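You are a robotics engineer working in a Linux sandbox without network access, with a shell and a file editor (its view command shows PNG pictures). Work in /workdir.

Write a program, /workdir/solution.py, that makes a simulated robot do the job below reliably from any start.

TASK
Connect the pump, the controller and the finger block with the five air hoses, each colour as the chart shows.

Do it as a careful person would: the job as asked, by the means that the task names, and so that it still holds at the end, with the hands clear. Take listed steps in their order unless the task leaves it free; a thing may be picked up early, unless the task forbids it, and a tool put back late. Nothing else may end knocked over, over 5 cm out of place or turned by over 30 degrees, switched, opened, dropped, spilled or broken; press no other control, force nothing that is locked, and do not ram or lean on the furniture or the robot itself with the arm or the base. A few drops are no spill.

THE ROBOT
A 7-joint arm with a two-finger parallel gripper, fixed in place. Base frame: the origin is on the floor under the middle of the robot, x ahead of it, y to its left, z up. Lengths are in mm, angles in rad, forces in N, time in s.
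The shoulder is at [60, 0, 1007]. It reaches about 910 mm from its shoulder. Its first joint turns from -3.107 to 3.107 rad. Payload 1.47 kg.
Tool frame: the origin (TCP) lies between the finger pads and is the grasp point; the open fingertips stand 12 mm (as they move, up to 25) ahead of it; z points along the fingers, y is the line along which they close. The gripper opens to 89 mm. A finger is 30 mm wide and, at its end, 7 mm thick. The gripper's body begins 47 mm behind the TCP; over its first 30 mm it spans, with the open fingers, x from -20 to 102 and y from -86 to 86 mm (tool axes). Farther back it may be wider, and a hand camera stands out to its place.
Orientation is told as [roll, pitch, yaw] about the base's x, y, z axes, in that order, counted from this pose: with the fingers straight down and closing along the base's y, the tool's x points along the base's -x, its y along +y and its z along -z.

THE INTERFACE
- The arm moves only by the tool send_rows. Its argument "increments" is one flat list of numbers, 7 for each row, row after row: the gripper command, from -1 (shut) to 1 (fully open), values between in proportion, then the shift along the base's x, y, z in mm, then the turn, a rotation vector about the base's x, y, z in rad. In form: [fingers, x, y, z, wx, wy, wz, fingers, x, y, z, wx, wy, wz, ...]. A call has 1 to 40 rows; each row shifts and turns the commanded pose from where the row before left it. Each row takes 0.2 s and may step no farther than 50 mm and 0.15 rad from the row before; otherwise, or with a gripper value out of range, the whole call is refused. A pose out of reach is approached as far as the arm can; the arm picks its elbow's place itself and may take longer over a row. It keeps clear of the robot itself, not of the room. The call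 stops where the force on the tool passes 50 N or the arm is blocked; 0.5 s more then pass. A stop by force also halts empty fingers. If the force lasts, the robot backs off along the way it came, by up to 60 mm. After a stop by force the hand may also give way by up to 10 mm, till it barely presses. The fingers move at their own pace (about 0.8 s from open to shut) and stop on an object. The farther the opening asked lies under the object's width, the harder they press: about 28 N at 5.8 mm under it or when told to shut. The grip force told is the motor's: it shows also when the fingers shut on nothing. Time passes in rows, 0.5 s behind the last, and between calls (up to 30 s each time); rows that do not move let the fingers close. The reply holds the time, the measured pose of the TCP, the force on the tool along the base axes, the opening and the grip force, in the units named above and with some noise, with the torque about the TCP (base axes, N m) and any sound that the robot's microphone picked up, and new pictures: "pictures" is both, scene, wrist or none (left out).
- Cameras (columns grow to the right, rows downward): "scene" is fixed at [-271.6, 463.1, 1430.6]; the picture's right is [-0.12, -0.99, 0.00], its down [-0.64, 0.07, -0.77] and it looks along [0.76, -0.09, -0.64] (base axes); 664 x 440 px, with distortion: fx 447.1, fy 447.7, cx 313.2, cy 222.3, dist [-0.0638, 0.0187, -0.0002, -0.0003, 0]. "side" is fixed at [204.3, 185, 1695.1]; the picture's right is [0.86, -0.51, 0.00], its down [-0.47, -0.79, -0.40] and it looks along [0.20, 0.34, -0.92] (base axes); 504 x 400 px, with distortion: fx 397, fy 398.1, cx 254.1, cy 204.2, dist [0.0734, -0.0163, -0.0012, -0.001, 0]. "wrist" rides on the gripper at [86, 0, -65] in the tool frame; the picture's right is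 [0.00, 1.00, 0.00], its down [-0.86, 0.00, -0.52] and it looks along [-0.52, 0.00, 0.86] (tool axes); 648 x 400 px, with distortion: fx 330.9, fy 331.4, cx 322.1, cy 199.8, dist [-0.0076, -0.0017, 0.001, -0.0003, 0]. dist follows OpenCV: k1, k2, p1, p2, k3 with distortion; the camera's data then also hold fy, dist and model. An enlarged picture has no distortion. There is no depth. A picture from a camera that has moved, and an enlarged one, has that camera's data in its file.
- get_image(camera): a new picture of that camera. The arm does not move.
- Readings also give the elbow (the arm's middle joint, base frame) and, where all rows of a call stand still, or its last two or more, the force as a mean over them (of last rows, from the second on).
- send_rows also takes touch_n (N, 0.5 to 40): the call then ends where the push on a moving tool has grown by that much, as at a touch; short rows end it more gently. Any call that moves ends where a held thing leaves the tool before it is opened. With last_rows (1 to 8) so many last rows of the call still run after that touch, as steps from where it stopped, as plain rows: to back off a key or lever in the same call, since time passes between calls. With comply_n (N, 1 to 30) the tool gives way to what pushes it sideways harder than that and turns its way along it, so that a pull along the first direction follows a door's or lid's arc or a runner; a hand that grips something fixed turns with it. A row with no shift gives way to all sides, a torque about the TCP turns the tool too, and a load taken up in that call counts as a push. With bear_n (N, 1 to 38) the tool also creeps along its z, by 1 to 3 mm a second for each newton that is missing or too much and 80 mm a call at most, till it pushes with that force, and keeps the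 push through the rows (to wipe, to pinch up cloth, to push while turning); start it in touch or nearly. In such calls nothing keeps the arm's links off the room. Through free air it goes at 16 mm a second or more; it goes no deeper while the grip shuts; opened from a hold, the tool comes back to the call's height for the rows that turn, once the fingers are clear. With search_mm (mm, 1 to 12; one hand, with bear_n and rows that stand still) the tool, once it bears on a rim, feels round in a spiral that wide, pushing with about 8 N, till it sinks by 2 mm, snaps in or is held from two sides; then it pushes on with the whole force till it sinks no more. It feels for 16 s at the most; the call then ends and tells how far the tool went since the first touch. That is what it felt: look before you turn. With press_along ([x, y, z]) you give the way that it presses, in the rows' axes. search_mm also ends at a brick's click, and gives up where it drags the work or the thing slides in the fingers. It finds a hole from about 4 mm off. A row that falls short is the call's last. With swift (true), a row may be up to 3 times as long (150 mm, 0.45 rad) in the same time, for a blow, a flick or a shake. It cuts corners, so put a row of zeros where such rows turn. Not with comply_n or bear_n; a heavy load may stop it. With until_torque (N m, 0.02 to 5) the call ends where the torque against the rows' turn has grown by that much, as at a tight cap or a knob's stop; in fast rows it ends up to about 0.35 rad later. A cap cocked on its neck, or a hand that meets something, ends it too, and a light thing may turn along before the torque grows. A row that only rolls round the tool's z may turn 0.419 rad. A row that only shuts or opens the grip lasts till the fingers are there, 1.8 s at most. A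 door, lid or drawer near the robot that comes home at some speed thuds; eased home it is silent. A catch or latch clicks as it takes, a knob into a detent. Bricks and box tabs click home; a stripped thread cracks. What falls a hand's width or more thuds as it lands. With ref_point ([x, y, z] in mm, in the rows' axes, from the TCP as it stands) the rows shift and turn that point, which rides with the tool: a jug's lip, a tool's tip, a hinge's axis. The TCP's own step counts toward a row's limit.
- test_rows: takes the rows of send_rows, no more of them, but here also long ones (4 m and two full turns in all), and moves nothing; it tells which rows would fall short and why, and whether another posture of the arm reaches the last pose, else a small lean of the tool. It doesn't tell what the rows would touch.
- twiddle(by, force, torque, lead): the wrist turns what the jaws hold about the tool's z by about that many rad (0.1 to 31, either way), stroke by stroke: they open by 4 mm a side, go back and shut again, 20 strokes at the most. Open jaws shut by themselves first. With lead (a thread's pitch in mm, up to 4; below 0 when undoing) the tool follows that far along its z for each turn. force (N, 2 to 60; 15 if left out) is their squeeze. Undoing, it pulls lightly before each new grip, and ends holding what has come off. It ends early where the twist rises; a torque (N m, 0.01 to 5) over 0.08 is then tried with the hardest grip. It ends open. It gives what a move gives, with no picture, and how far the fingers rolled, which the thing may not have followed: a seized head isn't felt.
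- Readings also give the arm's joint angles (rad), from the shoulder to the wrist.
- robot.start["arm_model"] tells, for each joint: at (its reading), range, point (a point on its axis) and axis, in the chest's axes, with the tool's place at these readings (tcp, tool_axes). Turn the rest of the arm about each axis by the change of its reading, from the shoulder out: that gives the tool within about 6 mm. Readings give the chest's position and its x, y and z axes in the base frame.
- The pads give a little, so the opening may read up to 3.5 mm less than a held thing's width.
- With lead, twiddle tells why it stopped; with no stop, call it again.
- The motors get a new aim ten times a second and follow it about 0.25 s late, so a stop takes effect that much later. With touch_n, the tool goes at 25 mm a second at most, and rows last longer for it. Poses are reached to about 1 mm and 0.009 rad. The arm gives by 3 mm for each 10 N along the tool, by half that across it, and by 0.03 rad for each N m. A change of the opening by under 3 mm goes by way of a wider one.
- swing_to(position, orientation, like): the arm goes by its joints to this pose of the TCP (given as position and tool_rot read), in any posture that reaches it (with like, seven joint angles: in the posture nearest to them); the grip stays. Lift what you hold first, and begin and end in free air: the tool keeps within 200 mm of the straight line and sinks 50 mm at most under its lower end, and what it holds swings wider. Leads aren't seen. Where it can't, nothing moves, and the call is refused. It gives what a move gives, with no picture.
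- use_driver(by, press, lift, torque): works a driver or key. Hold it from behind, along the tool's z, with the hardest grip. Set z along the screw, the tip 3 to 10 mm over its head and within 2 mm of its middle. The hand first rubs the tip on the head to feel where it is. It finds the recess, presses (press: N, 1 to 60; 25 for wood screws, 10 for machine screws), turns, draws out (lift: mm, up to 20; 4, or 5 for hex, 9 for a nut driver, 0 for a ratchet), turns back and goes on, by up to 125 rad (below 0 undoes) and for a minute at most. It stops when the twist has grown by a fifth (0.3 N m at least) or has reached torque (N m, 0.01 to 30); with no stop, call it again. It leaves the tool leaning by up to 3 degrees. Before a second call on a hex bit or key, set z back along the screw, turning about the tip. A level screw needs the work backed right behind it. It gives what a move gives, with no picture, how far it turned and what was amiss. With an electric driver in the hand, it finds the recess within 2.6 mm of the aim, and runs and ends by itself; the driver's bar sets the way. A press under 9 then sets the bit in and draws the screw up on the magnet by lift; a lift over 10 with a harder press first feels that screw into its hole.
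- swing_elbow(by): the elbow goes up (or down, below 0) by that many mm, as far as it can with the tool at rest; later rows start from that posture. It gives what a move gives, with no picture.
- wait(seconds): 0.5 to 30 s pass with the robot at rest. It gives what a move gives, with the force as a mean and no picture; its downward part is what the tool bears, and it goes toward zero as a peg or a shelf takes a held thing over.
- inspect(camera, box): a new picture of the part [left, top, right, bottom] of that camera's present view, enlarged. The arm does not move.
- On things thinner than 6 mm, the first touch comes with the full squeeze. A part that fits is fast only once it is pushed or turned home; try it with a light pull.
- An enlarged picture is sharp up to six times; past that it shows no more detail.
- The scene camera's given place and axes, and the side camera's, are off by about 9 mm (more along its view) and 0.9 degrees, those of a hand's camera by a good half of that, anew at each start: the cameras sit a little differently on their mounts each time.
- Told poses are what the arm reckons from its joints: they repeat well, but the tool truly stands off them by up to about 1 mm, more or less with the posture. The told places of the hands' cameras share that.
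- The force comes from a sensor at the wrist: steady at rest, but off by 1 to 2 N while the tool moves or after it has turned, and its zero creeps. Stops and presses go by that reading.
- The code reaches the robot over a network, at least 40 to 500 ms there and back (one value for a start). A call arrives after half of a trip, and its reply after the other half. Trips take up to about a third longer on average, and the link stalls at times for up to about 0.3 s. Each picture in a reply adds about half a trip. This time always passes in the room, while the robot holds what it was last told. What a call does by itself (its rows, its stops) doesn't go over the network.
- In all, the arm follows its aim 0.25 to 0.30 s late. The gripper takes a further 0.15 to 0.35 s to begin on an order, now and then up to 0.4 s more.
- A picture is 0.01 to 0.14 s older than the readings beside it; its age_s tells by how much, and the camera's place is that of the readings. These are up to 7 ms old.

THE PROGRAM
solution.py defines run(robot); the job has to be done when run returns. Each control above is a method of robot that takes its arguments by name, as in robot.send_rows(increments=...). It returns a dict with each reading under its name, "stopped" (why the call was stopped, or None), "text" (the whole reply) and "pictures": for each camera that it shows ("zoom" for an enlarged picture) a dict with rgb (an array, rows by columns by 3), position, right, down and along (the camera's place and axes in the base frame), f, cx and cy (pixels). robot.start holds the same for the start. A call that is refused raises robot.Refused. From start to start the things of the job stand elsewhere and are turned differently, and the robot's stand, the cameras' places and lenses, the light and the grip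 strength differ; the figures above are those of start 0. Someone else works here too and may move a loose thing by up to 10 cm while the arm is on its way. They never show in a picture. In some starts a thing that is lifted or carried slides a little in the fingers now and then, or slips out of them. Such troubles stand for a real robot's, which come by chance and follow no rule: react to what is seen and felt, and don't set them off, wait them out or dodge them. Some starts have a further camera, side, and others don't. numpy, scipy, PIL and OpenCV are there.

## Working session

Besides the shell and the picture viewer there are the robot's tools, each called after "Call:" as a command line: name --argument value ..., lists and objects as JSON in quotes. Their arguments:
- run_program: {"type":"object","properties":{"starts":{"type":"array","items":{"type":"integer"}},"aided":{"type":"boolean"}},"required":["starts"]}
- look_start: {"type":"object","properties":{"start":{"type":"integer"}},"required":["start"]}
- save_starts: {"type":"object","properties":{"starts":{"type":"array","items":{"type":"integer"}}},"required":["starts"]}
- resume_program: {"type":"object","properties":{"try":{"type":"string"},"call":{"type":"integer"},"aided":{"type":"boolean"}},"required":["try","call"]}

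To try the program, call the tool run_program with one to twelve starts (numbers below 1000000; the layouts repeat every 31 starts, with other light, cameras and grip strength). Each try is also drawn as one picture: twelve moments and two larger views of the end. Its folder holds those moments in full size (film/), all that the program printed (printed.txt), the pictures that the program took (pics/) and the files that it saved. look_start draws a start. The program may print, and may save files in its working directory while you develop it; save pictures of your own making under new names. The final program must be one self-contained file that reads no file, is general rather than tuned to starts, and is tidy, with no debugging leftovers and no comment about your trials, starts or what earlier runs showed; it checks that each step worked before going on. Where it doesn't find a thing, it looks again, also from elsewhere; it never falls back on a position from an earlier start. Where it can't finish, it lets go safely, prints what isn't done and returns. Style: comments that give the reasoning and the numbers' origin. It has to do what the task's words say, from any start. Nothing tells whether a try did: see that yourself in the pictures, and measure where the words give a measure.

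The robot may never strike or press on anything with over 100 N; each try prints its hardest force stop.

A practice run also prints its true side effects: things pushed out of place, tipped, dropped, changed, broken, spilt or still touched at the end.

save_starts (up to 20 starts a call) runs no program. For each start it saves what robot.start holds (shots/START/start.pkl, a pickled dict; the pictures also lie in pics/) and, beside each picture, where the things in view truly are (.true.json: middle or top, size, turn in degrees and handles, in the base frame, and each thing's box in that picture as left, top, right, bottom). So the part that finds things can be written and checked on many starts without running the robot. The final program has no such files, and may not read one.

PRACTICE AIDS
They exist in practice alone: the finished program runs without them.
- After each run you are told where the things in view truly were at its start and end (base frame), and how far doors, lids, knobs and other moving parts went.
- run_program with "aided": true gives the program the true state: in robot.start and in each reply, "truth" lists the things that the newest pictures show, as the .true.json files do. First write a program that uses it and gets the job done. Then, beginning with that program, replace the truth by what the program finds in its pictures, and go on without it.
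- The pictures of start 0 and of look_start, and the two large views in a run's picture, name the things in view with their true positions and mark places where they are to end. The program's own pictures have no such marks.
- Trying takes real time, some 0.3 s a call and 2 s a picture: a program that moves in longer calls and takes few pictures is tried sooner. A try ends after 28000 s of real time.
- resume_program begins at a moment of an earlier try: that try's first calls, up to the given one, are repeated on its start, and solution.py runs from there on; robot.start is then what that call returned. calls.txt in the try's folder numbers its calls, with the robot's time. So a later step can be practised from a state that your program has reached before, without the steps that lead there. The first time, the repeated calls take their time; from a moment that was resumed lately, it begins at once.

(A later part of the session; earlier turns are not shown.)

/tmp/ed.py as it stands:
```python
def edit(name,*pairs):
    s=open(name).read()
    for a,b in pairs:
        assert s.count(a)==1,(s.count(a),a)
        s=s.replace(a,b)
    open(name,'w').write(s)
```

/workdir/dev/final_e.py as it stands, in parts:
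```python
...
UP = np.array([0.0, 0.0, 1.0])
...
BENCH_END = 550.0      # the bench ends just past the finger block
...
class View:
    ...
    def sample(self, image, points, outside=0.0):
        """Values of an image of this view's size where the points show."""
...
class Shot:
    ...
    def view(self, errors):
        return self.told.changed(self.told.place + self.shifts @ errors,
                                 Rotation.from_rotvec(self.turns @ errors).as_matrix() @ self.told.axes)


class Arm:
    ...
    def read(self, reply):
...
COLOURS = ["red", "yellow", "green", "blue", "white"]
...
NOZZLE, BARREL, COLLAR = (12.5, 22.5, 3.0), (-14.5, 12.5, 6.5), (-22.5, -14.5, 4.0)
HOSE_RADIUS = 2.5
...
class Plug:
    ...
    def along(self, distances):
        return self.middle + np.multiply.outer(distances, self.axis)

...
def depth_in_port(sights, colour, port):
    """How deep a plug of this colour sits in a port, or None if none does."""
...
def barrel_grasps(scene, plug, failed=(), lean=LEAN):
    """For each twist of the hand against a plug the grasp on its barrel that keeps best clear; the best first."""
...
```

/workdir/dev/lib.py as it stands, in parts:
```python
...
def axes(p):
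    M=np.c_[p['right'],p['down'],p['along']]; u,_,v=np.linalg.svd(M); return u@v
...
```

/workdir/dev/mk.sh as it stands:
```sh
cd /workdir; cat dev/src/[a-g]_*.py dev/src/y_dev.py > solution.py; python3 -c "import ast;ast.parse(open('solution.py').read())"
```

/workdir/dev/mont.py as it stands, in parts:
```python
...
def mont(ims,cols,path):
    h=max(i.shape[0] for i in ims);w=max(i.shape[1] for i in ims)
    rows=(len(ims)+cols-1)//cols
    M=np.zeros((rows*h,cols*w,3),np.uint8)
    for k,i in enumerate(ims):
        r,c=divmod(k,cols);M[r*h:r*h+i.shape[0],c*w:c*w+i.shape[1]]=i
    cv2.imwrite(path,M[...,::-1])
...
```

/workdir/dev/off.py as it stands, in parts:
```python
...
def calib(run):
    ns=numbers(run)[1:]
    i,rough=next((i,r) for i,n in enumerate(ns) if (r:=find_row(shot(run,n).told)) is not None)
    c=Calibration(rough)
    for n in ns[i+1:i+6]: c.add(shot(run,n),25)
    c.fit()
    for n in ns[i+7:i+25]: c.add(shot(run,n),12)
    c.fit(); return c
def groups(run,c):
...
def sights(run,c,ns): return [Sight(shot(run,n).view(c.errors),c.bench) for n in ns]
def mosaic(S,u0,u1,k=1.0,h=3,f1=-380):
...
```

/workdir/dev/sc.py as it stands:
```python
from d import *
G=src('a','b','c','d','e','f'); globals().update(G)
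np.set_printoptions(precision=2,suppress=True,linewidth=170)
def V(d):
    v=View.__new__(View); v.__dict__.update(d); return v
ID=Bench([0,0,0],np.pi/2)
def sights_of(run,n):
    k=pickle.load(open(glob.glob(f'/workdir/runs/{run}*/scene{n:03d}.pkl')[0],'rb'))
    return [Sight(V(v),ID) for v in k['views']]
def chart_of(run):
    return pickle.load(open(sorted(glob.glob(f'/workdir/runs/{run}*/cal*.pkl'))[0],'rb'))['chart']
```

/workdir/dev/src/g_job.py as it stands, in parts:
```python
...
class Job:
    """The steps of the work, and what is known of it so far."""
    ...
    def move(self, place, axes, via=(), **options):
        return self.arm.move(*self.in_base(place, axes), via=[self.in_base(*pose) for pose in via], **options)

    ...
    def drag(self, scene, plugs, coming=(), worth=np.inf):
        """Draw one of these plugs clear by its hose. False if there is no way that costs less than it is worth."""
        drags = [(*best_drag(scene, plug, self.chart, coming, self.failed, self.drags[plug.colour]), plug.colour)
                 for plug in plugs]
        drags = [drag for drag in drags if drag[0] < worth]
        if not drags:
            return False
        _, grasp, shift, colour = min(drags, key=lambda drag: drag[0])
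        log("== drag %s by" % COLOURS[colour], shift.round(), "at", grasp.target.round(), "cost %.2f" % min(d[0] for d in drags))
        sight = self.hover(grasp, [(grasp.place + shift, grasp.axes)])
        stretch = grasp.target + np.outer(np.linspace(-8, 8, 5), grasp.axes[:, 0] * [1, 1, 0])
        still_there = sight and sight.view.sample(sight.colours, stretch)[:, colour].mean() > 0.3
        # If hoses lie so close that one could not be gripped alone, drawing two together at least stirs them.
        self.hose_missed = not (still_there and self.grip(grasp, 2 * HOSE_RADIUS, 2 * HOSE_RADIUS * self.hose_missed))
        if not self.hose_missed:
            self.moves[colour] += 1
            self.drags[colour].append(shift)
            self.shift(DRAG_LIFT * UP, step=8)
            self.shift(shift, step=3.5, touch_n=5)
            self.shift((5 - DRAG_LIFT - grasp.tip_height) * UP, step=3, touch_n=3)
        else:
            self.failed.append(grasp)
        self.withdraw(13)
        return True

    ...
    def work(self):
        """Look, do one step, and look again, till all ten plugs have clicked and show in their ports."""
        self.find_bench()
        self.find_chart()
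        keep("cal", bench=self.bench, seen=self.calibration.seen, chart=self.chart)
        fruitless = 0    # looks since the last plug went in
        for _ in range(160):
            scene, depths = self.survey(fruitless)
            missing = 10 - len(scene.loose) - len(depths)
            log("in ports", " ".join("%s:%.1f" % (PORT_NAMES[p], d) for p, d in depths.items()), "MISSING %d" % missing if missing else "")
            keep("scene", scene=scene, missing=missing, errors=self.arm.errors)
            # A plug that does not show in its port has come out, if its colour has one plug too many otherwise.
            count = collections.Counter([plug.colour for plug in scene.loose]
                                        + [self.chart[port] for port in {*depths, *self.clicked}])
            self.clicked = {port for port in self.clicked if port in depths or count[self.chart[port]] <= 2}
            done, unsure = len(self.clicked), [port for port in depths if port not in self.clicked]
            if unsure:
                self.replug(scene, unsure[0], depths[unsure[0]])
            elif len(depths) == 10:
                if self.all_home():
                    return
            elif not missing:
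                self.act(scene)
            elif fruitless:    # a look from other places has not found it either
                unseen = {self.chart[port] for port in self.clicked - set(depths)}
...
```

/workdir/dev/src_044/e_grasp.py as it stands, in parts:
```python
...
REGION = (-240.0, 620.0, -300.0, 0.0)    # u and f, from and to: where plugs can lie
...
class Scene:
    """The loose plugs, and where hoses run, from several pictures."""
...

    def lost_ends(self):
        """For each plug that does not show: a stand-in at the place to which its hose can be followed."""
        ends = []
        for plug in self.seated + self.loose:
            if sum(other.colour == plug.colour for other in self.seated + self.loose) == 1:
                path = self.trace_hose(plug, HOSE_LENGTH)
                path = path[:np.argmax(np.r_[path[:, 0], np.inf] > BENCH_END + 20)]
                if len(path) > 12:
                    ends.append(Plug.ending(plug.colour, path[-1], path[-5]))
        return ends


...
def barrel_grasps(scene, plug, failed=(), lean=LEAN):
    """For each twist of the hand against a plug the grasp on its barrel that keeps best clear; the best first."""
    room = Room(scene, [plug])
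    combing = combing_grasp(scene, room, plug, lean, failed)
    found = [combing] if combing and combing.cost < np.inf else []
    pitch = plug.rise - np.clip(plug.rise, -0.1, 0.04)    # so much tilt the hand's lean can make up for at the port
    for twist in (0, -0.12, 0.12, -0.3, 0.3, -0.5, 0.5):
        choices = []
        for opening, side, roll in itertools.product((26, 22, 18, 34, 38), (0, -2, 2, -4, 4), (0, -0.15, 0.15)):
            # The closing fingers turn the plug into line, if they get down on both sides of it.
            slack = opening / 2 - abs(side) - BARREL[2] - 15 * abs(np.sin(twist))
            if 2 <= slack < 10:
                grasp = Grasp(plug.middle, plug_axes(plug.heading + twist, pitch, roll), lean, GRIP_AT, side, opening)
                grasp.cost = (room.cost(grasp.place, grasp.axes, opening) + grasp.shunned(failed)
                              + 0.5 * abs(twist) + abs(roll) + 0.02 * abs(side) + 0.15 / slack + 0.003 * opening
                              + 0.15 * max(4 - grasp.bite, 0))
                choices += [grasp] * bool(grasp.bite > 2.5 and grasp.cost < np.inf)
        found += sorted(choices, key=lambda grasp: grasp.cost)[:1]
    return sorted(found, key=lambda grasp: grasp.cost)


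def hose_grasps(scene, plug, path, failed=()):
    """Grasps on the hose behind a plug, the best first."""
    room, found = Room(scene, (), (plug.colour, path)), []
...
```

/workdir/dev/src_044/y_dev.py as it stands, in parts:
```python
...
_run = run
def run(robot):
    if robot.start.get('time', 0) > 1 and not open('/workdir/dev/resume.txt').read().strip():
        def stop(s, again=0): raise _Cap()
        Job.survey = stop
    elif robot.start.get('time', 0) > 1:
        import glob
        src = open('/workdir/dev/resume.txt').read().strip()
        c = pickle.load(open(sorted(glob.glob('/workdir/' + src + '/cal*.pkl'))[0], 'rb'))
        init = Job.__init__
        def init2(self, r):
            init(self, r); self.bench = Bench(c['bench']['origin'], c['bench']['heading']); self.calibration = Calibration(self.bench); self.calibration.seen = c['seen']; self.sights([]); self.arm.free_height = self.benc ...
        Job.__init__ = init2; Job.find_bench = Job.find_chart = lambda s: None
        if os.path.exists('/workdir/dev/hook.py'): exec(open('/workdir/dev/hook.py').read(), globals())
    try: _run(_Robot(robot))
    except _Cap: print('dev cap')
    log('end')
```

View /workdir/dev/v/a.png

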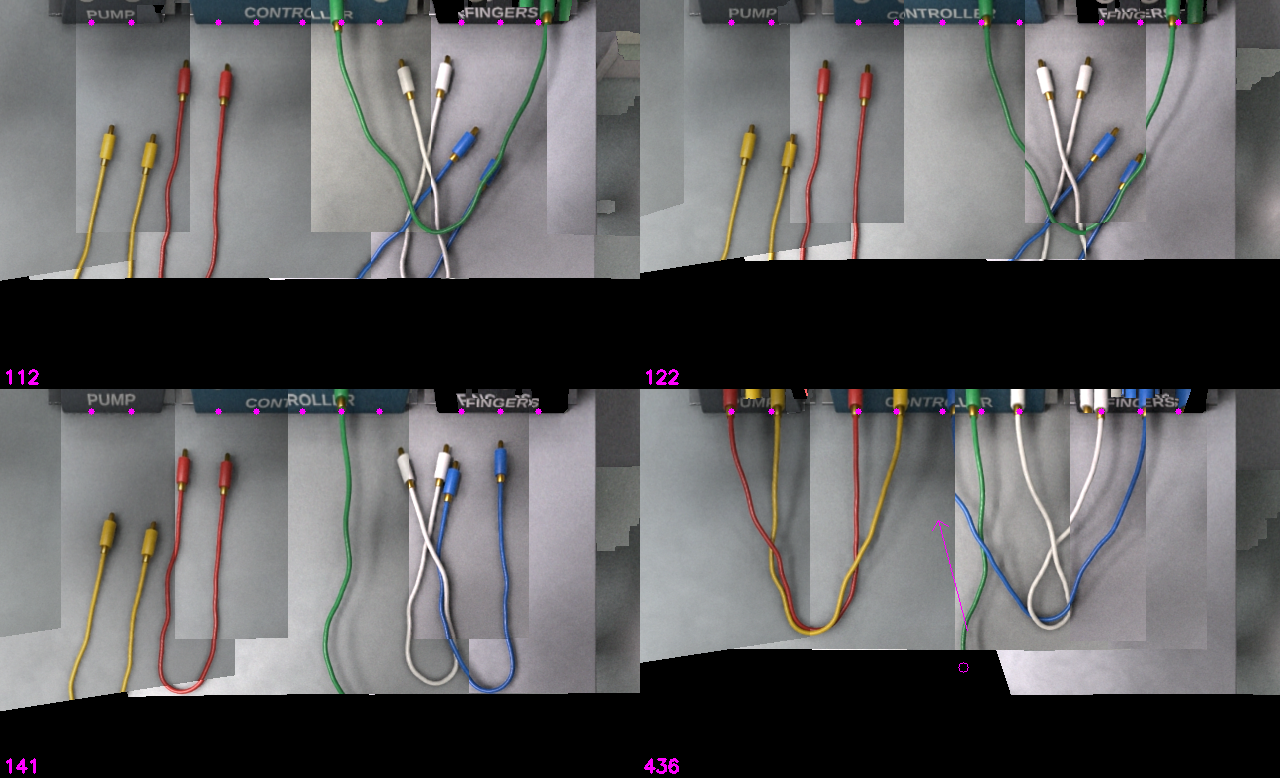

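```bash
cd /workdir/dev/src; cat /tmp/ed.py; cat > /tmp/e1.py <<'E'
exec(open('/tmp/ed.py').read())
edit('e_grasp.py',
('''    def lost_ends(self):
''','''    def buried(self, plug):
        """The share of a plug's barrel on which another colour's hose lies. The hoses' map has a gap there."""
        top = plug.along(np.arange(*BARREL[:2])) + (BARREL[2] + HOSE_RADIUS) * UP
        band = top + np.multiply.outer(np.arange(-4.5, 5, 1.5), plug.axes[:, 1])[:, None]
        shown = [sight.view.sample(sight.colours, band) for sight in self.sights
                 if sight.view.sample(sight.open, band).mean() > 0.9]
        if len(shown) < 2:    # one picture does not tell a hose on the plug from one behind it
            return 0.0
        return np.mean(np.delete(np.min(shown, axis=0), plug.colour, axis=2).max((0, 2)) > 0.5)

    def lost_ends(self):
'''),
('''                path = path[:np.argmax(np.r_[path[:, 0], np.inf] > BENCH_END + 20)]
''','''                beyond = (path[:, 0] > BENCH_END + 20) | (path[:, 1] < REGION[2])
                path = path[:np.argmax(np.r_[beyond, True])]
'''))
E
python3 /tmp/e1.py; cd ..; cat > t82.py <<'E'
from off import *
import time
chart=[0,1,0,1,3,2,4,4,3,2]; t0=time.time(); ims=[]
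for spec in sys.argv[2:]:
    run,sel=spec.split(':'); c=calib(run); G=groups(run,c)
    G=[g for g in G if str(g[0]) in sel.split(',')] if sel else G[2:16:3]
    for g in G:
        if time.time()-t0>150: break
        S=sights(run,c,g[:6]); ports={p:x for p in range(10) if (x:=depth_in_port(S,chart[p],p)) is not None}
        sc=Scene(S,chart,ports); b=[sc.buried(p) for p in sc.loose]
        print(run,g[0],' '.join('%s%.2f'%(COLOURS[p.colour][0],x) for p,x in zip(sc.loose,b)),flush=True)
        for p,x in zip(sc.loose,b):
            if x>0.25:
                im=mosaic(S,p.middle[0]-50,p.middle[0]+50,2.5,h=10); r=int((25-p.middle[1])*2.5); im=im[max(r-125,0):max(r-125,0)+250,:250].copy()
                cv2.putText(im,'%s %d %s %.2f'%(run[9:],g[0],COLOURS[p.colour],x),(3,15),0,.5,(255,0,255),1); ims.append(im)
if ims: mont(ims,5,'/workdir/dev/v/%s.png'%sys.argv[1])
E
ulimit -v 3000000; export OMP_NUM_THREADS=1 OPENBLAS_NUM_THREADS=1
timeout 220 python3 t82.py a 044_start213:91,112,122,166,188 044_start240: 044_start206: 044_start274: 044_start208: 044_start211: > /tmp/a.txt 2>&1 &
timeout 220 python3 t82.py b 044_start221: 044_start234: 044_start235: 044_start238: 044_start241: 044_start222: > /tmp/b.txt 2>&1; wait; cat /tmp/a.txt /tmp/b.txt
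```

```text
def edit(name,*pairs):
    s=open(name).read()
    for a,b in pairs:
        assert s.count(a)==1,(s.count(a),a)
        s=s.replace(a,b)
    open(name,'w').write(s)
044_start213 91 r0.00 r0.00 b0.00 b0.00 w0.00 w0.00 y0.00 y0.00
044_start213 112 r0.00 r0.00 b0.00 b0.11 w0.00 w0.00 y0.00 y0.00
044_start213 122 r0.00 r0.00 b0.00 b0.11 w0.00 w0.00 y0.00 y0.00
044_start213 166 r0.00 r0.00 b0.00 w0.00 w0.00 y0.00 y0.00
044_start213 188 r0.00 r0.00 b0.00 w0.00 w0.00 y0.00 y0.00
044_start240 59 r0.00 r0.00 g0.00 g0.00 b0.00 w0.00 w0.00 y0.00 y0.00
044_start240 164 r0.00 r0.00 b0.00 w0.00 w0.00 y0.00 y0.00
044_start240 225 r0.00 r0.00 w0.00 w0.00 y0.00 y0.00
044_start240 282 r0.00 r0.00 w0.00 w0.00 y0.00
044_start240 339 r0.00 w0.00 w0.00 y0.33
044_start206 60 r0.00 r0.00 g0.00 g0.00 b0.00 b0.00 w0.00 y0.00 y0.00
044_start206 114 r0.00 r0.00 g0.00 g0.00 b0.00 b0.00 y0.00 y0.00
044_start206 178 r0.00 r0.00 g0.00 y0.00 y0.00
044_start206 234 r0.00 r0.00 y0.00
044_start206 297 
044_start274 76 r0.00 r0.00 g0.00 g0.00 b0.00 w0.00 w0.00 y0.00 y0.00
044_start274 160 r0.00 g0.00 g0.00 w0.00 w0.00 y0.00 y0.00
044_start274 224 r0.00 g0.00 g0.00 w0.00 y0.00 y0.00
044_start274 279 r0.04 g0.00 w0.00 y0.00 y0.00
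044_start274 341 r0.00 y0.00
044_start208 68 r0.00 r0.00 g0.00 b0.00 w0.00 w0.00 y0.00 y0.00
044_start208 127 r0.00 r0.00 b0.00 w0.00 y0.00 y0.00
044_start208 213 r0.00 r0.00 w0.00 w0.00 y0.00 y0.00
044_start208 279 r0.00 w0.00 w0.00
044_start208 327 w0.00 w0.00
044_start211 61 r0.00 r0.00 g0.00 b0.00 w0.00 w0.00 y0.00 y0.00
044_start211 126 r0.00 r0.00 g0.00 w0.00 y0.00 y0.00
044_start211 194 r0.00 y0.00 y0.00
044_start211 257 
044_start221 68 r0.00 g0.00 g0.00 b0.00 b0.00 w0.00 w0.00 y0.00
044_start221 125 r0.00 g0.00 g0.00 b0.00 b0.00 w0.00 w0.00 y0.00
044_start221 199 r0.00 g0.00 g0.00 b0.00 b0.00 w0.00
044_start221 270 r0.00 g0.00 b0.00
044_start221 329 g0.00
044_start234 59 r0.00 r0.00 g0.00 g0.00 b0.00 w0.00 w0.00 y0.00 y0.00
044_start234 122 r0.00 r0.00 g0.00 b0.00 w0.00 w0.00 y0.00 y0.00
044_start234 183 r0.00 r0.00 b0.00 w0.00 w0.00 y0.00 y0.00
044_start234 247 w0.00 w0.00 y0.00 y0.00
044_start234 318 y0.00
044_start235 64 r0.00 r0.00 g0.00 g0.00 b0.00 b0.00 w0.00 w0.00
044_start235 130 r0.00 g0.00 g0.00 b0.00 b0.00 w0.00 w0.00
044_start235 197 r0.00 g0.00 w0.00 w0.00
044_start235 261 r0.00
044_start235 304 r0.00
044_start238 76 r0.00 g0.00 g0.00 b0.04 b0.00 w0.00 w0.00 y0.00
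044_start238 147 g0.00 g0.00 b0.00 b0.00 w0.00
044_start238 210 g0.00 g0.00 b0.00 b0.00 w0.00
044_start238 279 g0.00 b0.00 w0.00
044_start238 333 g0.00 w0.00
044_start241 58 r0.00 r0.00 g0.00 g0.00 b0.00 b0.00 y0.00 y0.00
044_start241 125 r0.00 r0.00 g0.00 b0.00 y0.00 y0.00
044_start241 189 r0.00 r0.00 y0.00
044_start241 241 r0.00 y0.00
044_start222 87 r0.00 r0.00 b0.00 b0.00 w0.00 y0.00 y0.00
044_start222 157 r0.00 b0.00 w0.00 y0.00
044_start222 225 b0.00 w0.00
044_start222 300 
```

```bash
cd /workdir/dev; cat > t83.py <<'E'
from off import *
import time
chart=[0,1,0,1,3,2,4,4,3,2]; t0=time.time(); ims=[]
def shares(sc,plug,h,w):
    top = plug.along(np.arange(*BARREL[:2])) + h * UP
    band = top + np.multiply.outer(np.arange(-w, w+.1, 1.5), plug.axes[:, 1])[:, None]
    return np.array([np.mean(np.delete(s.view.sample(s.colours, band), plug.colour, axis=2).max((0, 2)) > 0.5) for s in sc.sights if s.view.sample(s.open, band).mean() > 0.9])
for spec in sys.argv[2:]:
    run,sel=spec.split(':'); c=calib(run); G=groups(run,c)
    G=[g for g in G if str(g[0]) in sel.split(',')] if sel else G[1:16:3]
    for g in G:
        if time.time()-t0>120: break
        S=sights(run,c,g[:6]); ports={p:x for p in range(10) if (x:=depth_in_port(S,chart[p],p)) is not None}
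        sc=Scene(S,chart,ports)
        for p in sc.loose:
            b=shares(sc,p,9,4.5); b2=shares(sc,p,9,6); b3=shares(sc,p,6,4.5)
            if len(b2) and (b2.min()>0.2 or b2.mean()>0.4):
                gs=barrel_grasps(sc,p)
                print(run,g[0],COLOURS[p.colour],b,b2,b3,'cost %.2f'%(gs[0].cost if gs else 9),flush=True)
                im=mosaic(S,p.middle[0]-50,p.middle[0]+50,2.5,h=10); r=int((25-p.middle[1])*2.5); im=im[max(r-125,0):max(r-125,0)+250,:250].copy()
                cv2.putText(im,'%s %d %s %.2f'%(run[9:],g[0],COLOURS[p.colour],b.min()),(3,15),0,.5,(255,0,255),1); ims.append(im)
if ims: mont(ims,5,'/workdir/dev/v/%s.png'%sys.argv[1])
E
ulimit -v 3000000; export OMP_NUM_THREADS=1 OPENBLAS_NUM_THREADS=1
timeout 200 python3 t83.py a 044_start213:91,112,122,166,188 044_start240: 044_start206: 044_start274: 044_start208: 044_start211: > /tmp/a.txt 2>&1 &
timeout 200 python3 t83.py b 044_start221: 044_start234: 044_start235: 044_start238: 044_start241: 044_start222: > /tmp/b.txt 2>&1; wait; cat /tmp/a.txt /tmp/b.txt; python3 -c "
import cv2,numpy as np
a=cv2.imread('v/a.png');b=cv2.imread('v/b.png')
w=max(a.shape[1],b.shape[1]); f=lambda x:np.pad(x,((0,0),(0,w-x.shape[1]),(0,0)))
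cv2.imwrite('v/a.png',np.vstack([f(a),f(b)]))"
```

```text
044_start213 112 blue [1. 1. 1.] [1. 1. 1.] [1.   1.   0.78 0.48] cost 0.31
044_start213 122 blue [1. 1. 1.] [1. 1. 1.] [1.   1.   0.56] cost 0.19
044_start213 166 white [0.07 0.07 0.7 ] [0.07 0.44 0.81] [0.   0.   0.52] cost 0.76
044_start213 188 white [0.07 0.07 0.04 0.78] [0.15 0.07 0.59 0.89] [0.   0.   0.   0.48] cost 0.77
044_start240 107 blue [0.07 1.   0.78] [1.   1.   0.96] [0.   1.   0.41] cost 0.92
044_start240 325 yellow [0.41 0.41 0.33] [0.56 0.48 0.48] [0.41 0.41 0.37] cost 0.69
044_start235 113 red [0.52 0.3  0.04] [0.78 0.48 0.07] [0.15 0.26 0.  ] cost 9.00
044_start235 176 red [0.63 0.22 0.04] [0.85 0.52 0.07] [0.19 0.19 0.  ] cost 9.00
044_start235 239 red [0.04 0.26 0.7 ] [0.07 0.56 0.96] [0.   0.22 0.19] cost 9.00
044_start238 312 white [0.11 0.07 0.78 0.93] [0.11 0.07 0.89 1.  ] [0.   0.   0.22 0.96] cost 9.00
```

View /workdir/dev/v/a.png

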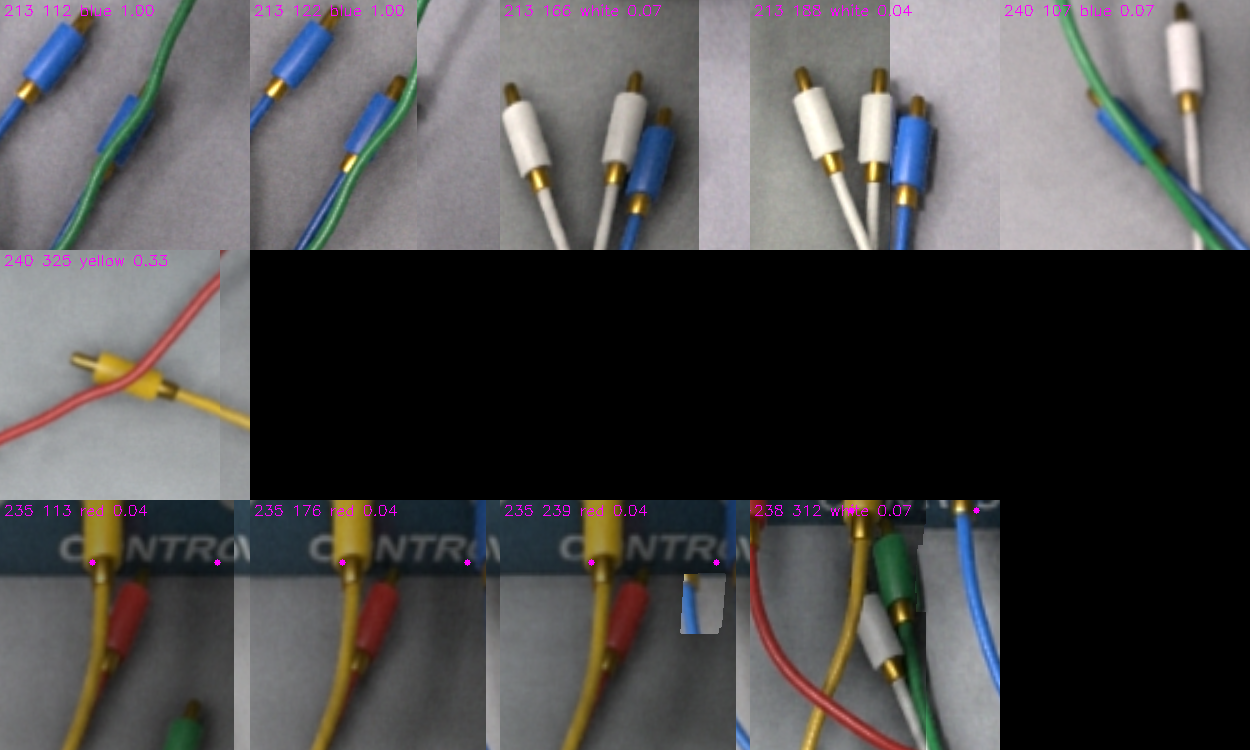

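```bash
cd /workdir/dev/src; cat > /tmp/e2.py <<'E'
exec(open('/tmp/ed.py').read())
s=open('e_grasp.py').read()
a=s.index('    def buried(self, plug):'); b=s.index('    def lost_ends(self):')
s=s[:a]+'''    def buried(self, plug):
        """The share of a plug's barrel on which another colour's hose lies. The hoses' map has a gap there."""
        top = plug.along(np.arange(*BARREL[:2])) + (BARREL[2] + HOSE_RADIUS) * UP
        band = top + np.outer(np.linspace(-6, 6, 9), plug.axes[:, 1])[:, None]
        shares = [np.mean(np.delete(sight.view.sample(sight.colours, band), plug.colour, axis=2).max((0, 2)) > 0.5)
                  for sight in self.sights if sight.view.sample(sight.open, band).mean() > 0.9]
        return min(shares) if len(shares) > 1 else 0.0    # one picture does not tell "on" from "behind"

'''+s[b:]
open('e_grasp.py','w').write(s)
edit('e_grasp.py',
('''        found += sorted(choices, key=lambda grasp: grasp.cost)[:1]
    return sorted''','''        found += sorted(choices, key=lambda grasp: grasp.cost)[:1]
    # A hose on top of the barrel would be trapped between the fingers, and could be torn out of its own port.
    trapping = 4 * max(scene.buried(plug) - 0.2, 0)
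    for grasp in found:
        grasp.cost += trapping
    return sorted'''))
edit('g_job.py',
('''        fruitless = 0    # looks since the last plug went in
''','''        fruitless = 0    # looks since the last plug went in
        hidden = np.zeros(10, int)    # of each port: looks since a plug last showed in it
'''),
('''            # A plug that does not show in its port has come out, if its colour has one plug too many otherwise.
''','''            # A plug that does not show in its port has come out, if its colour has one plug too many
            # otherwise, or if looks from three sets of places have all missed it.
            hidden = np.where([port in depths for port in range(10)], 0, hidden + 1)
'''),
('''            self.clicked = {port for port in self.clicked if port in depths or count[self.chart[port]] <= 2}
''','''            self.clicked = {port for port in self.clicked
                            if port in depths or (count[self.chart[port]] <= 2 and hidden[port] < 3)}
'''))
edit('y_dev.py',
('''    if robot.start.get('time', 0) > 1 and not open''','''    if open('/workdir/dev/resume.txt').read().strip() == 'fresh':
        init0 = Job.__init__
        def init1(self, r): init0(self, r); self.clicked = set(eval(open('/workdir/dev/clicked.txt').read()))
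        Job.__init__ = init1
    elif robot.start.get('time', 0) > 1 and not open'''))
E
python3 /tmp/e2.py; cd /workdir; cat dev/mk.sh dev/mkfinal.sh; echo fresh > dev/resume.txt; echo "[5,9]" > dev/clicked.txt; echo 600 > dev/cap.txt; ls dev/stop dev/hook.py; sh dev/mk.sh
```

```text
cd /workdir; cat dev/src/[a-g]_*.py dev/src/y_dev.py > solution.py; python3 -c "import ast;ast.parse(open('solution.py').read())"
cd /workdir; cat dev/src/[a-g]_*.py | grep -v -E '^\s+(log|keep)\(' > solution.py; python3 dev/lint.py solution.py
ls: cannot access 'dev/stop': No such file or directory
ls: cannot access 'dev/hook.py': No such file or directory
```

Call:
resume_program --try "044_start213" --call 131

```text
start 213: the program ran to its end; ended at 364 s after 0 calls; force stops 0; side effects: blue hose b is still touched; picture: runs/045_start213/film.png
truly, at the start (base frame, mm): red air hose middle [326.0, 344.0, 743.0]; red hose plug middle [416.0, 447.0, 746.0], turned -51.0 degrees; red hose plug middle [445.0, 411.0, 746.0], turned -51.0 degrees; yellow air hose middle [208.0, 362.0, 743.0]; yellow hose plug middle [309.0, 456.0, 746.0], turned -57.0 degrees; yellow hose plug middle [334.0, 417.0, 746.0], turned -57.0 degrees; blue air hose middle [456.0, 143.0, 744.0]; blue hose plug middle [583.0, 181.0, 747.0], turned -86.0 degrees; blue hose plug middle [593.0, 162.0, 746.0], turned -73.0 degrees; green air hose middle [413.0, 253.0, 743.0]; green hose plug middle [464.0, 380.0, 746.0], turned -31.0 degrees; green hose plug middle [504.0, 356.0, 746.0], turned -31.0 degrees; white air hose middle [487.0, 207.0, 744.0]; white hose plug middle [590.0, 301.0, 746.0], turned -56.0 degrees; white hose plug middle [612.0, 260.0, 746.0], turned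 -56.0 degrees; finger core middle [81.0, 583.0, 767.0], turned -45.0 degrees
truly, at the end (base frame, mm): red air hose middle [326.0, 344.0, 743.0]; red hose plug middle [416.0, 447.0, 746.0], turned -51.0 degrees; red hose plug middle [445.0, 411.0, 746.0], turned -51.0 degrees; yellow air hose middle [208.0, 362.0, 743.0]; yellow hose plug middle [309.0, 456.0, 746.0], turned -57.0 degrees; yellow hose plug middle [334.0, 417.0, 746.0], turned -57.0 degrees; blue air hose middle [575.0, 138.0, 754.0]; blue hose plug middle [618.0, 234.0, 746.0], turned -61.0 degrees; blue hose plug middle [699.0, 239.0, 785.0], turned -45.0 degrees; green air hose middle [422.0, 192.0, 744.0]; green hose plug middle [575.0, 361.0, 785.0], turned -44.0 degrees; green hose plug middle [368.0, 75.0, 608.0], turned -175.0 degrees; white air hose middle [516.0, 166.0, 744.0]; white hose plug middle [589.0, 276.0, 747.0], turned 153.0 degrees; white hose plug middle [619.0, 250.0, 747.0], turned 123.0 degrees; hose chart middle [732.0, 549.0, 956.0], turned -45.0 degrees
dev cap
```

```bash
cd /workdir/dev/src; cat > /tmp/e3.py <<'E'
exec(open('/tmp/ed.py').read())
edit('y_dev.py',
('''        def init1(self, r): init0(self, r); self.clicked''','''        def init1(self, r): init0(self, r); self.arm.move(opening=22, rest=3); self.arm.move(self.arm.aim + 120 * UP); self.clicked'''),
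('''def run(robot):
''','''def run(robot):
    global _t0; _t0 = time.time()
'''))
E
python3 /tmp/e3.py; cd /workdir; echo "[5,8,9]" > dev/clicked.txt; echo 540 > dev/cap.txt; sh dev/mk.sh
```

```text
(no output)
```

Call:
resume_program --try "044_start213" --call 131

```text
start 213: the program ran to its end; ended at 663 s after 106 calls; force stops 1, the hardest at 50 N; side effects: none; picture: runs/046_start213/film.png
truly, at the start (base frame, mm): red air hose middle [326.0, 344.0, 743.0]; red hose plug middle [416.0, 447.0, 746.0], turned -51.0 degrees; red hose plug middle [445.0, 411.0, 746.0], turned -51.0 degrees; yellow air hose middle [208.0, 362.0, 743.0]; yellow hose plug middle [309.0, 456.0, 746.0], turned -57.0 degrees; yellow hose plug middle [334.0, 417.0, 746.0], turned -57.0 degrees; blue air hose middle [456.0, 143.0, 744.0]; blue hose plug middle [583.0, 181.0, 747.0], turned -86.0 degrees; blue hose plug middle [593.0, 162.0, 746.0], turned -73.0 degrees; green air hose middle [413.0, 253.0, 743.0]; green hose plug middle [464.0, 380.0, 746.0], turned -31.0 degrees; green hose plug middle [504.0, 356.0, 746.0], turned -31.0 degrees; white air hose middle [487.0, 207.0, 744.0]; white hose plug middle [590.0, 301.0, 746.0], turned -56.0 degrees; white hose plug middle [612.0, 260.0, 746.0], turned -56.0 degrees; finger core middle [81.0, 583.0, 767.0], turned -45.0 degrees
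truly, at the end (base frame, mm): red air hose middle [326.0, 344.0, 743.0]; red hose plug middle [416.0, 447.0, 746.0], turned -51.0 degrees; red hose plug middle [445.0, 411.0, 746.0], turned -51.0 degrees; yellow air hose middle [208.0, 362.0, 743.0]; yellow hose plug middle [309.0, 456.0, 746.0], turned -57.0 degrees; yellow hose plug middle [334.0, 417.0, 746.0], turned -57.0 degrees; blue air hose middle [597.0, 105.0, 755.0]; blue hose plug middle [572.0, 207.0, 746.0], turned -35.0 degrees; blue hose plug middle [699.0, 239.0, 785.0], turned -45.0 degrees; green air hose middle [422.0, 192.0, 744.0]; green hose plug middle [575.0, 361.0, 785.0], turned -44.0 degrees; green hose plug middle [368.0, 75.0, 608.0], turned -175.0 degrees; white air hose middle [514.0, 124.0, 744.0]; white hose plug middle [567.0, 244.0, 747.0], turned 161.0 degrees; white hose plug middle [584.0, 240.0, 748.0], turned 144.0 degrees; hose chart middle [732.0, 549.0, 956.0], turned -45.0 degrees
dev cap
```

```bash
cd /workdir/runs/046_start213; cat log.txt; grep -n -i "force" replies.txt | cut -c1-400 | head
```

```text
[5 375 16] swing [-0.53 -0.34  1.42  2.25  0.46  0.69  2.96]
[8 384 27] swing [ 1.02  0.24 -0.12  1.82  0.03  1.09 -2.49]
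[15 402 53] swing [-0.4   0.74  1.28  1.56 -0.69  1.58 -2.98]
[18 407 67] in ports 2:12.0 B:12.5 MISSING 1
[24 423 95] in ports 2:11.0 B:13.0 MISSING 1
[24 423 96] r146,-69,-6°:0.10 r100,-64,-5°:0.10 b393,-73,-16°:1.07 w383,-60,-12°:0.76 w342,-63,18°:0.11 y18,-135,-12°:0.10 y63,-144,-12°:0.10
[24 423 99] == drag blue by [-23. -32.   0.] at [ 381. -118.    2.] cost 1.16
[27 440 120] down: touched True short 5.9 bite 1.5 [0.5 0.4 5.9]
[30 444 131] TEXT out of reach, approached as far as the arm can: row 4 (row 4: joint 7 at its end (1 is at the shoulder); short by 34.0 mm and 0.07 rad)
[35 453 153] in ports 2:11.5 B:11.5 MISSING 1
[35 453 154] r100,-65,-6°:0.10 r146,-69,-6°:0.10 b393,-71,-16°:0.92 w341,-63,19°:0.13 w380,-60,-9°:0.87 y18,-135,-12°:0.10 y63,-144,-12°:0.10
[35 453 156] == blue 393 -> 1
[36 466 168] hover [0.1 0.2 0. ] 0.02 score 0.58 0.61
[36 466 168] comb 57
[41 478 196] down: touched True short 0.8 bite 5.5 [-0.2  0.4  0.8]
[43 481 202] width 5.9
[51 495 235] in ports 2:11.5 B:12.0 MISSING 1
[51 495 237] == drag green by [-52.  86.   0.] at [ 261. -234.    2.] cost 3.04
[51 495 237] no hover
[59 519 278] in ports 2:11.0 B:12.5 MISSING 1
[59 519 279] r146,-69,-6°:0.10 r100,-64,-5°:0.10 b376,-100,-5°:1.23 w339,-88,20°:0.75 w363,-97,-5°:0.98 y18,-135,-12°:0.10 y63,-144,-12°:0.10
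[59 519 282] == white 363 -> A
[60 533 297] hover [-1.5  0.4  0. ] 0.03 score 0.33 0.15
[60 533 297] comb 51
[65 545 323] down: touched True short 0.8 bite 5.9 [-0.8  0.8  0.8]
[67 548 332] width 15.2
[70 553 346] TEXT out of reach, approached as far as the arm can: row 4 (row 4: joint 7 at its end (1 is at the shoulder); short by 41.0 mm and 0.087 rad)
[75 561 368] in ports 2:11.5 B:12.5 MISSING 1
[75 561 370] == drag green by [129.  76.   0.] at [ 273. -201.   25.] cost 2.76
[75 561 370] no hover
[83 582 407] in ports 2:12.0 B:12.5 MISSING 1
[83 582 408] r146,-69,-5°:0.10 r100,-64,-6°:0.10 b366,-138,11°:0.77 w329,-113,35°:0.88 w356,-101,0°:inf y63,-144,-12°:0.10 y18,-135,-12°:0.10
[83 582 411] == blue 366 -> 1
[84 600 428] swing [0.17 0.1  0.17 2.04 0.17 0.85 2.29]
[85 601 431] hover [0.2 0.  0. ] -0.02 score 0.50 0.45
[87 608 443] down: touched True short -0.2 bite 6.1 [-0.7 -0.1 -0.2]
[89 610 451] STOP stopped in row 1: the force on the tool passed its limit at 50 N (the readings are from after the stop); the commanded pose is now the measured one
[89 610 451] width 4.4
[97 625 484] in ports 2:11.5 B:13.0 MISSING 1
[97 625 486] == drag green by [-119.   91.    0.] at [ 260. -269.    2.] cost 2.58
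[97 625 486] no hover
[105 647 525] in ports 2:11.5 B:13.0 MISSING 1
[105 647 526] r146,-69,-6°:0.10 r100,-65,-6°:0.10 b380,-124,10°:0.69 w350,-101,27°:1.20 w365,-93,11°:inf y18,-135,-12°:0.11 y63,-144,-12°:0.11
[105 647 529] == blue 380 -> 1
[106 663 545] hover [-0.2 -0.3  0. ] 0.03 score 0.62 0.60
[107 663 545] end
27:27 send_rows 12 {'pictures': 'none', 'touch_n': 3} [439.6, [578.2, 207.1, 771.0], [0.002, -0.059, 0.534], [0.1, -0.5, 1.3], 17.8, [-0.508, 0.89, 1.028, 1.868, -0.972, 0.913, -2.698], None, "stopped in row 7: the force on the tool changed by as much as was asked; the commanded pose now lies on the row's line, as far along as the tool got"]
41:41 send_rows 4 {'pictures': 'none', 'touch_n': 3} [478.1, [608.0, 229.6, 767.8], [-0.005, -0.211, 0.512], [-0.1, 0.0, 0.6], 17.8, [-0.677, 1.714, 1.646, 1.829, -1.819, 1.511, -2.515], None, "stopped in row 4: the force on the tool changed by as much as was asked; the commanded pose now lies on the row's line, as far along as the tool got"]
65:65 send_rows 4 {'pictures': 'none', 'touch_n': 3} [545.0, [569.4, 231.1, 767.8], [-0.004, -0.206, 0.7], [-0.2, 0.0, 0.6], 18.1, [-0.756, 1.689, 1.613, 1.962, -1.766, 1.475, -2.639], None, "stopped in row 4: the force on the tool changed by as much as was asked; the commanded pose now lies on the row's line, as far along as the tool got"]
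87:87 send_rows 12 {'pictures': 'none', 'touch_n': 3} [607.7, [544.7, 197.1, 766.9], [0.0, -0.206, 1.094], [0.0, -0.1, 0.2], 38.1, [0.113, 0.436, 0.243, 2.176, 0.106, 0.393, 2.278], None, "stopped in row 12: the force on the tool changed by as much as was asked; the commanded pose now lies on the row's line, as far along as the tool got"]
89:89 send_rows 3 {'pictures': 'none'} [610.0, [548.2, 196.0, 775.7], [-0.002, -0.209, 1.096], [-0.1, 0.0, -0.3], 4.4, [0.108, 0.421, 0.244, 2.169, 0.112, 0.414, 2.271], None, 'stopped in row 1: the force on the tool passed its limit at 50 N (the readings are from after the stop); the commanded pose is now the measured one']
```

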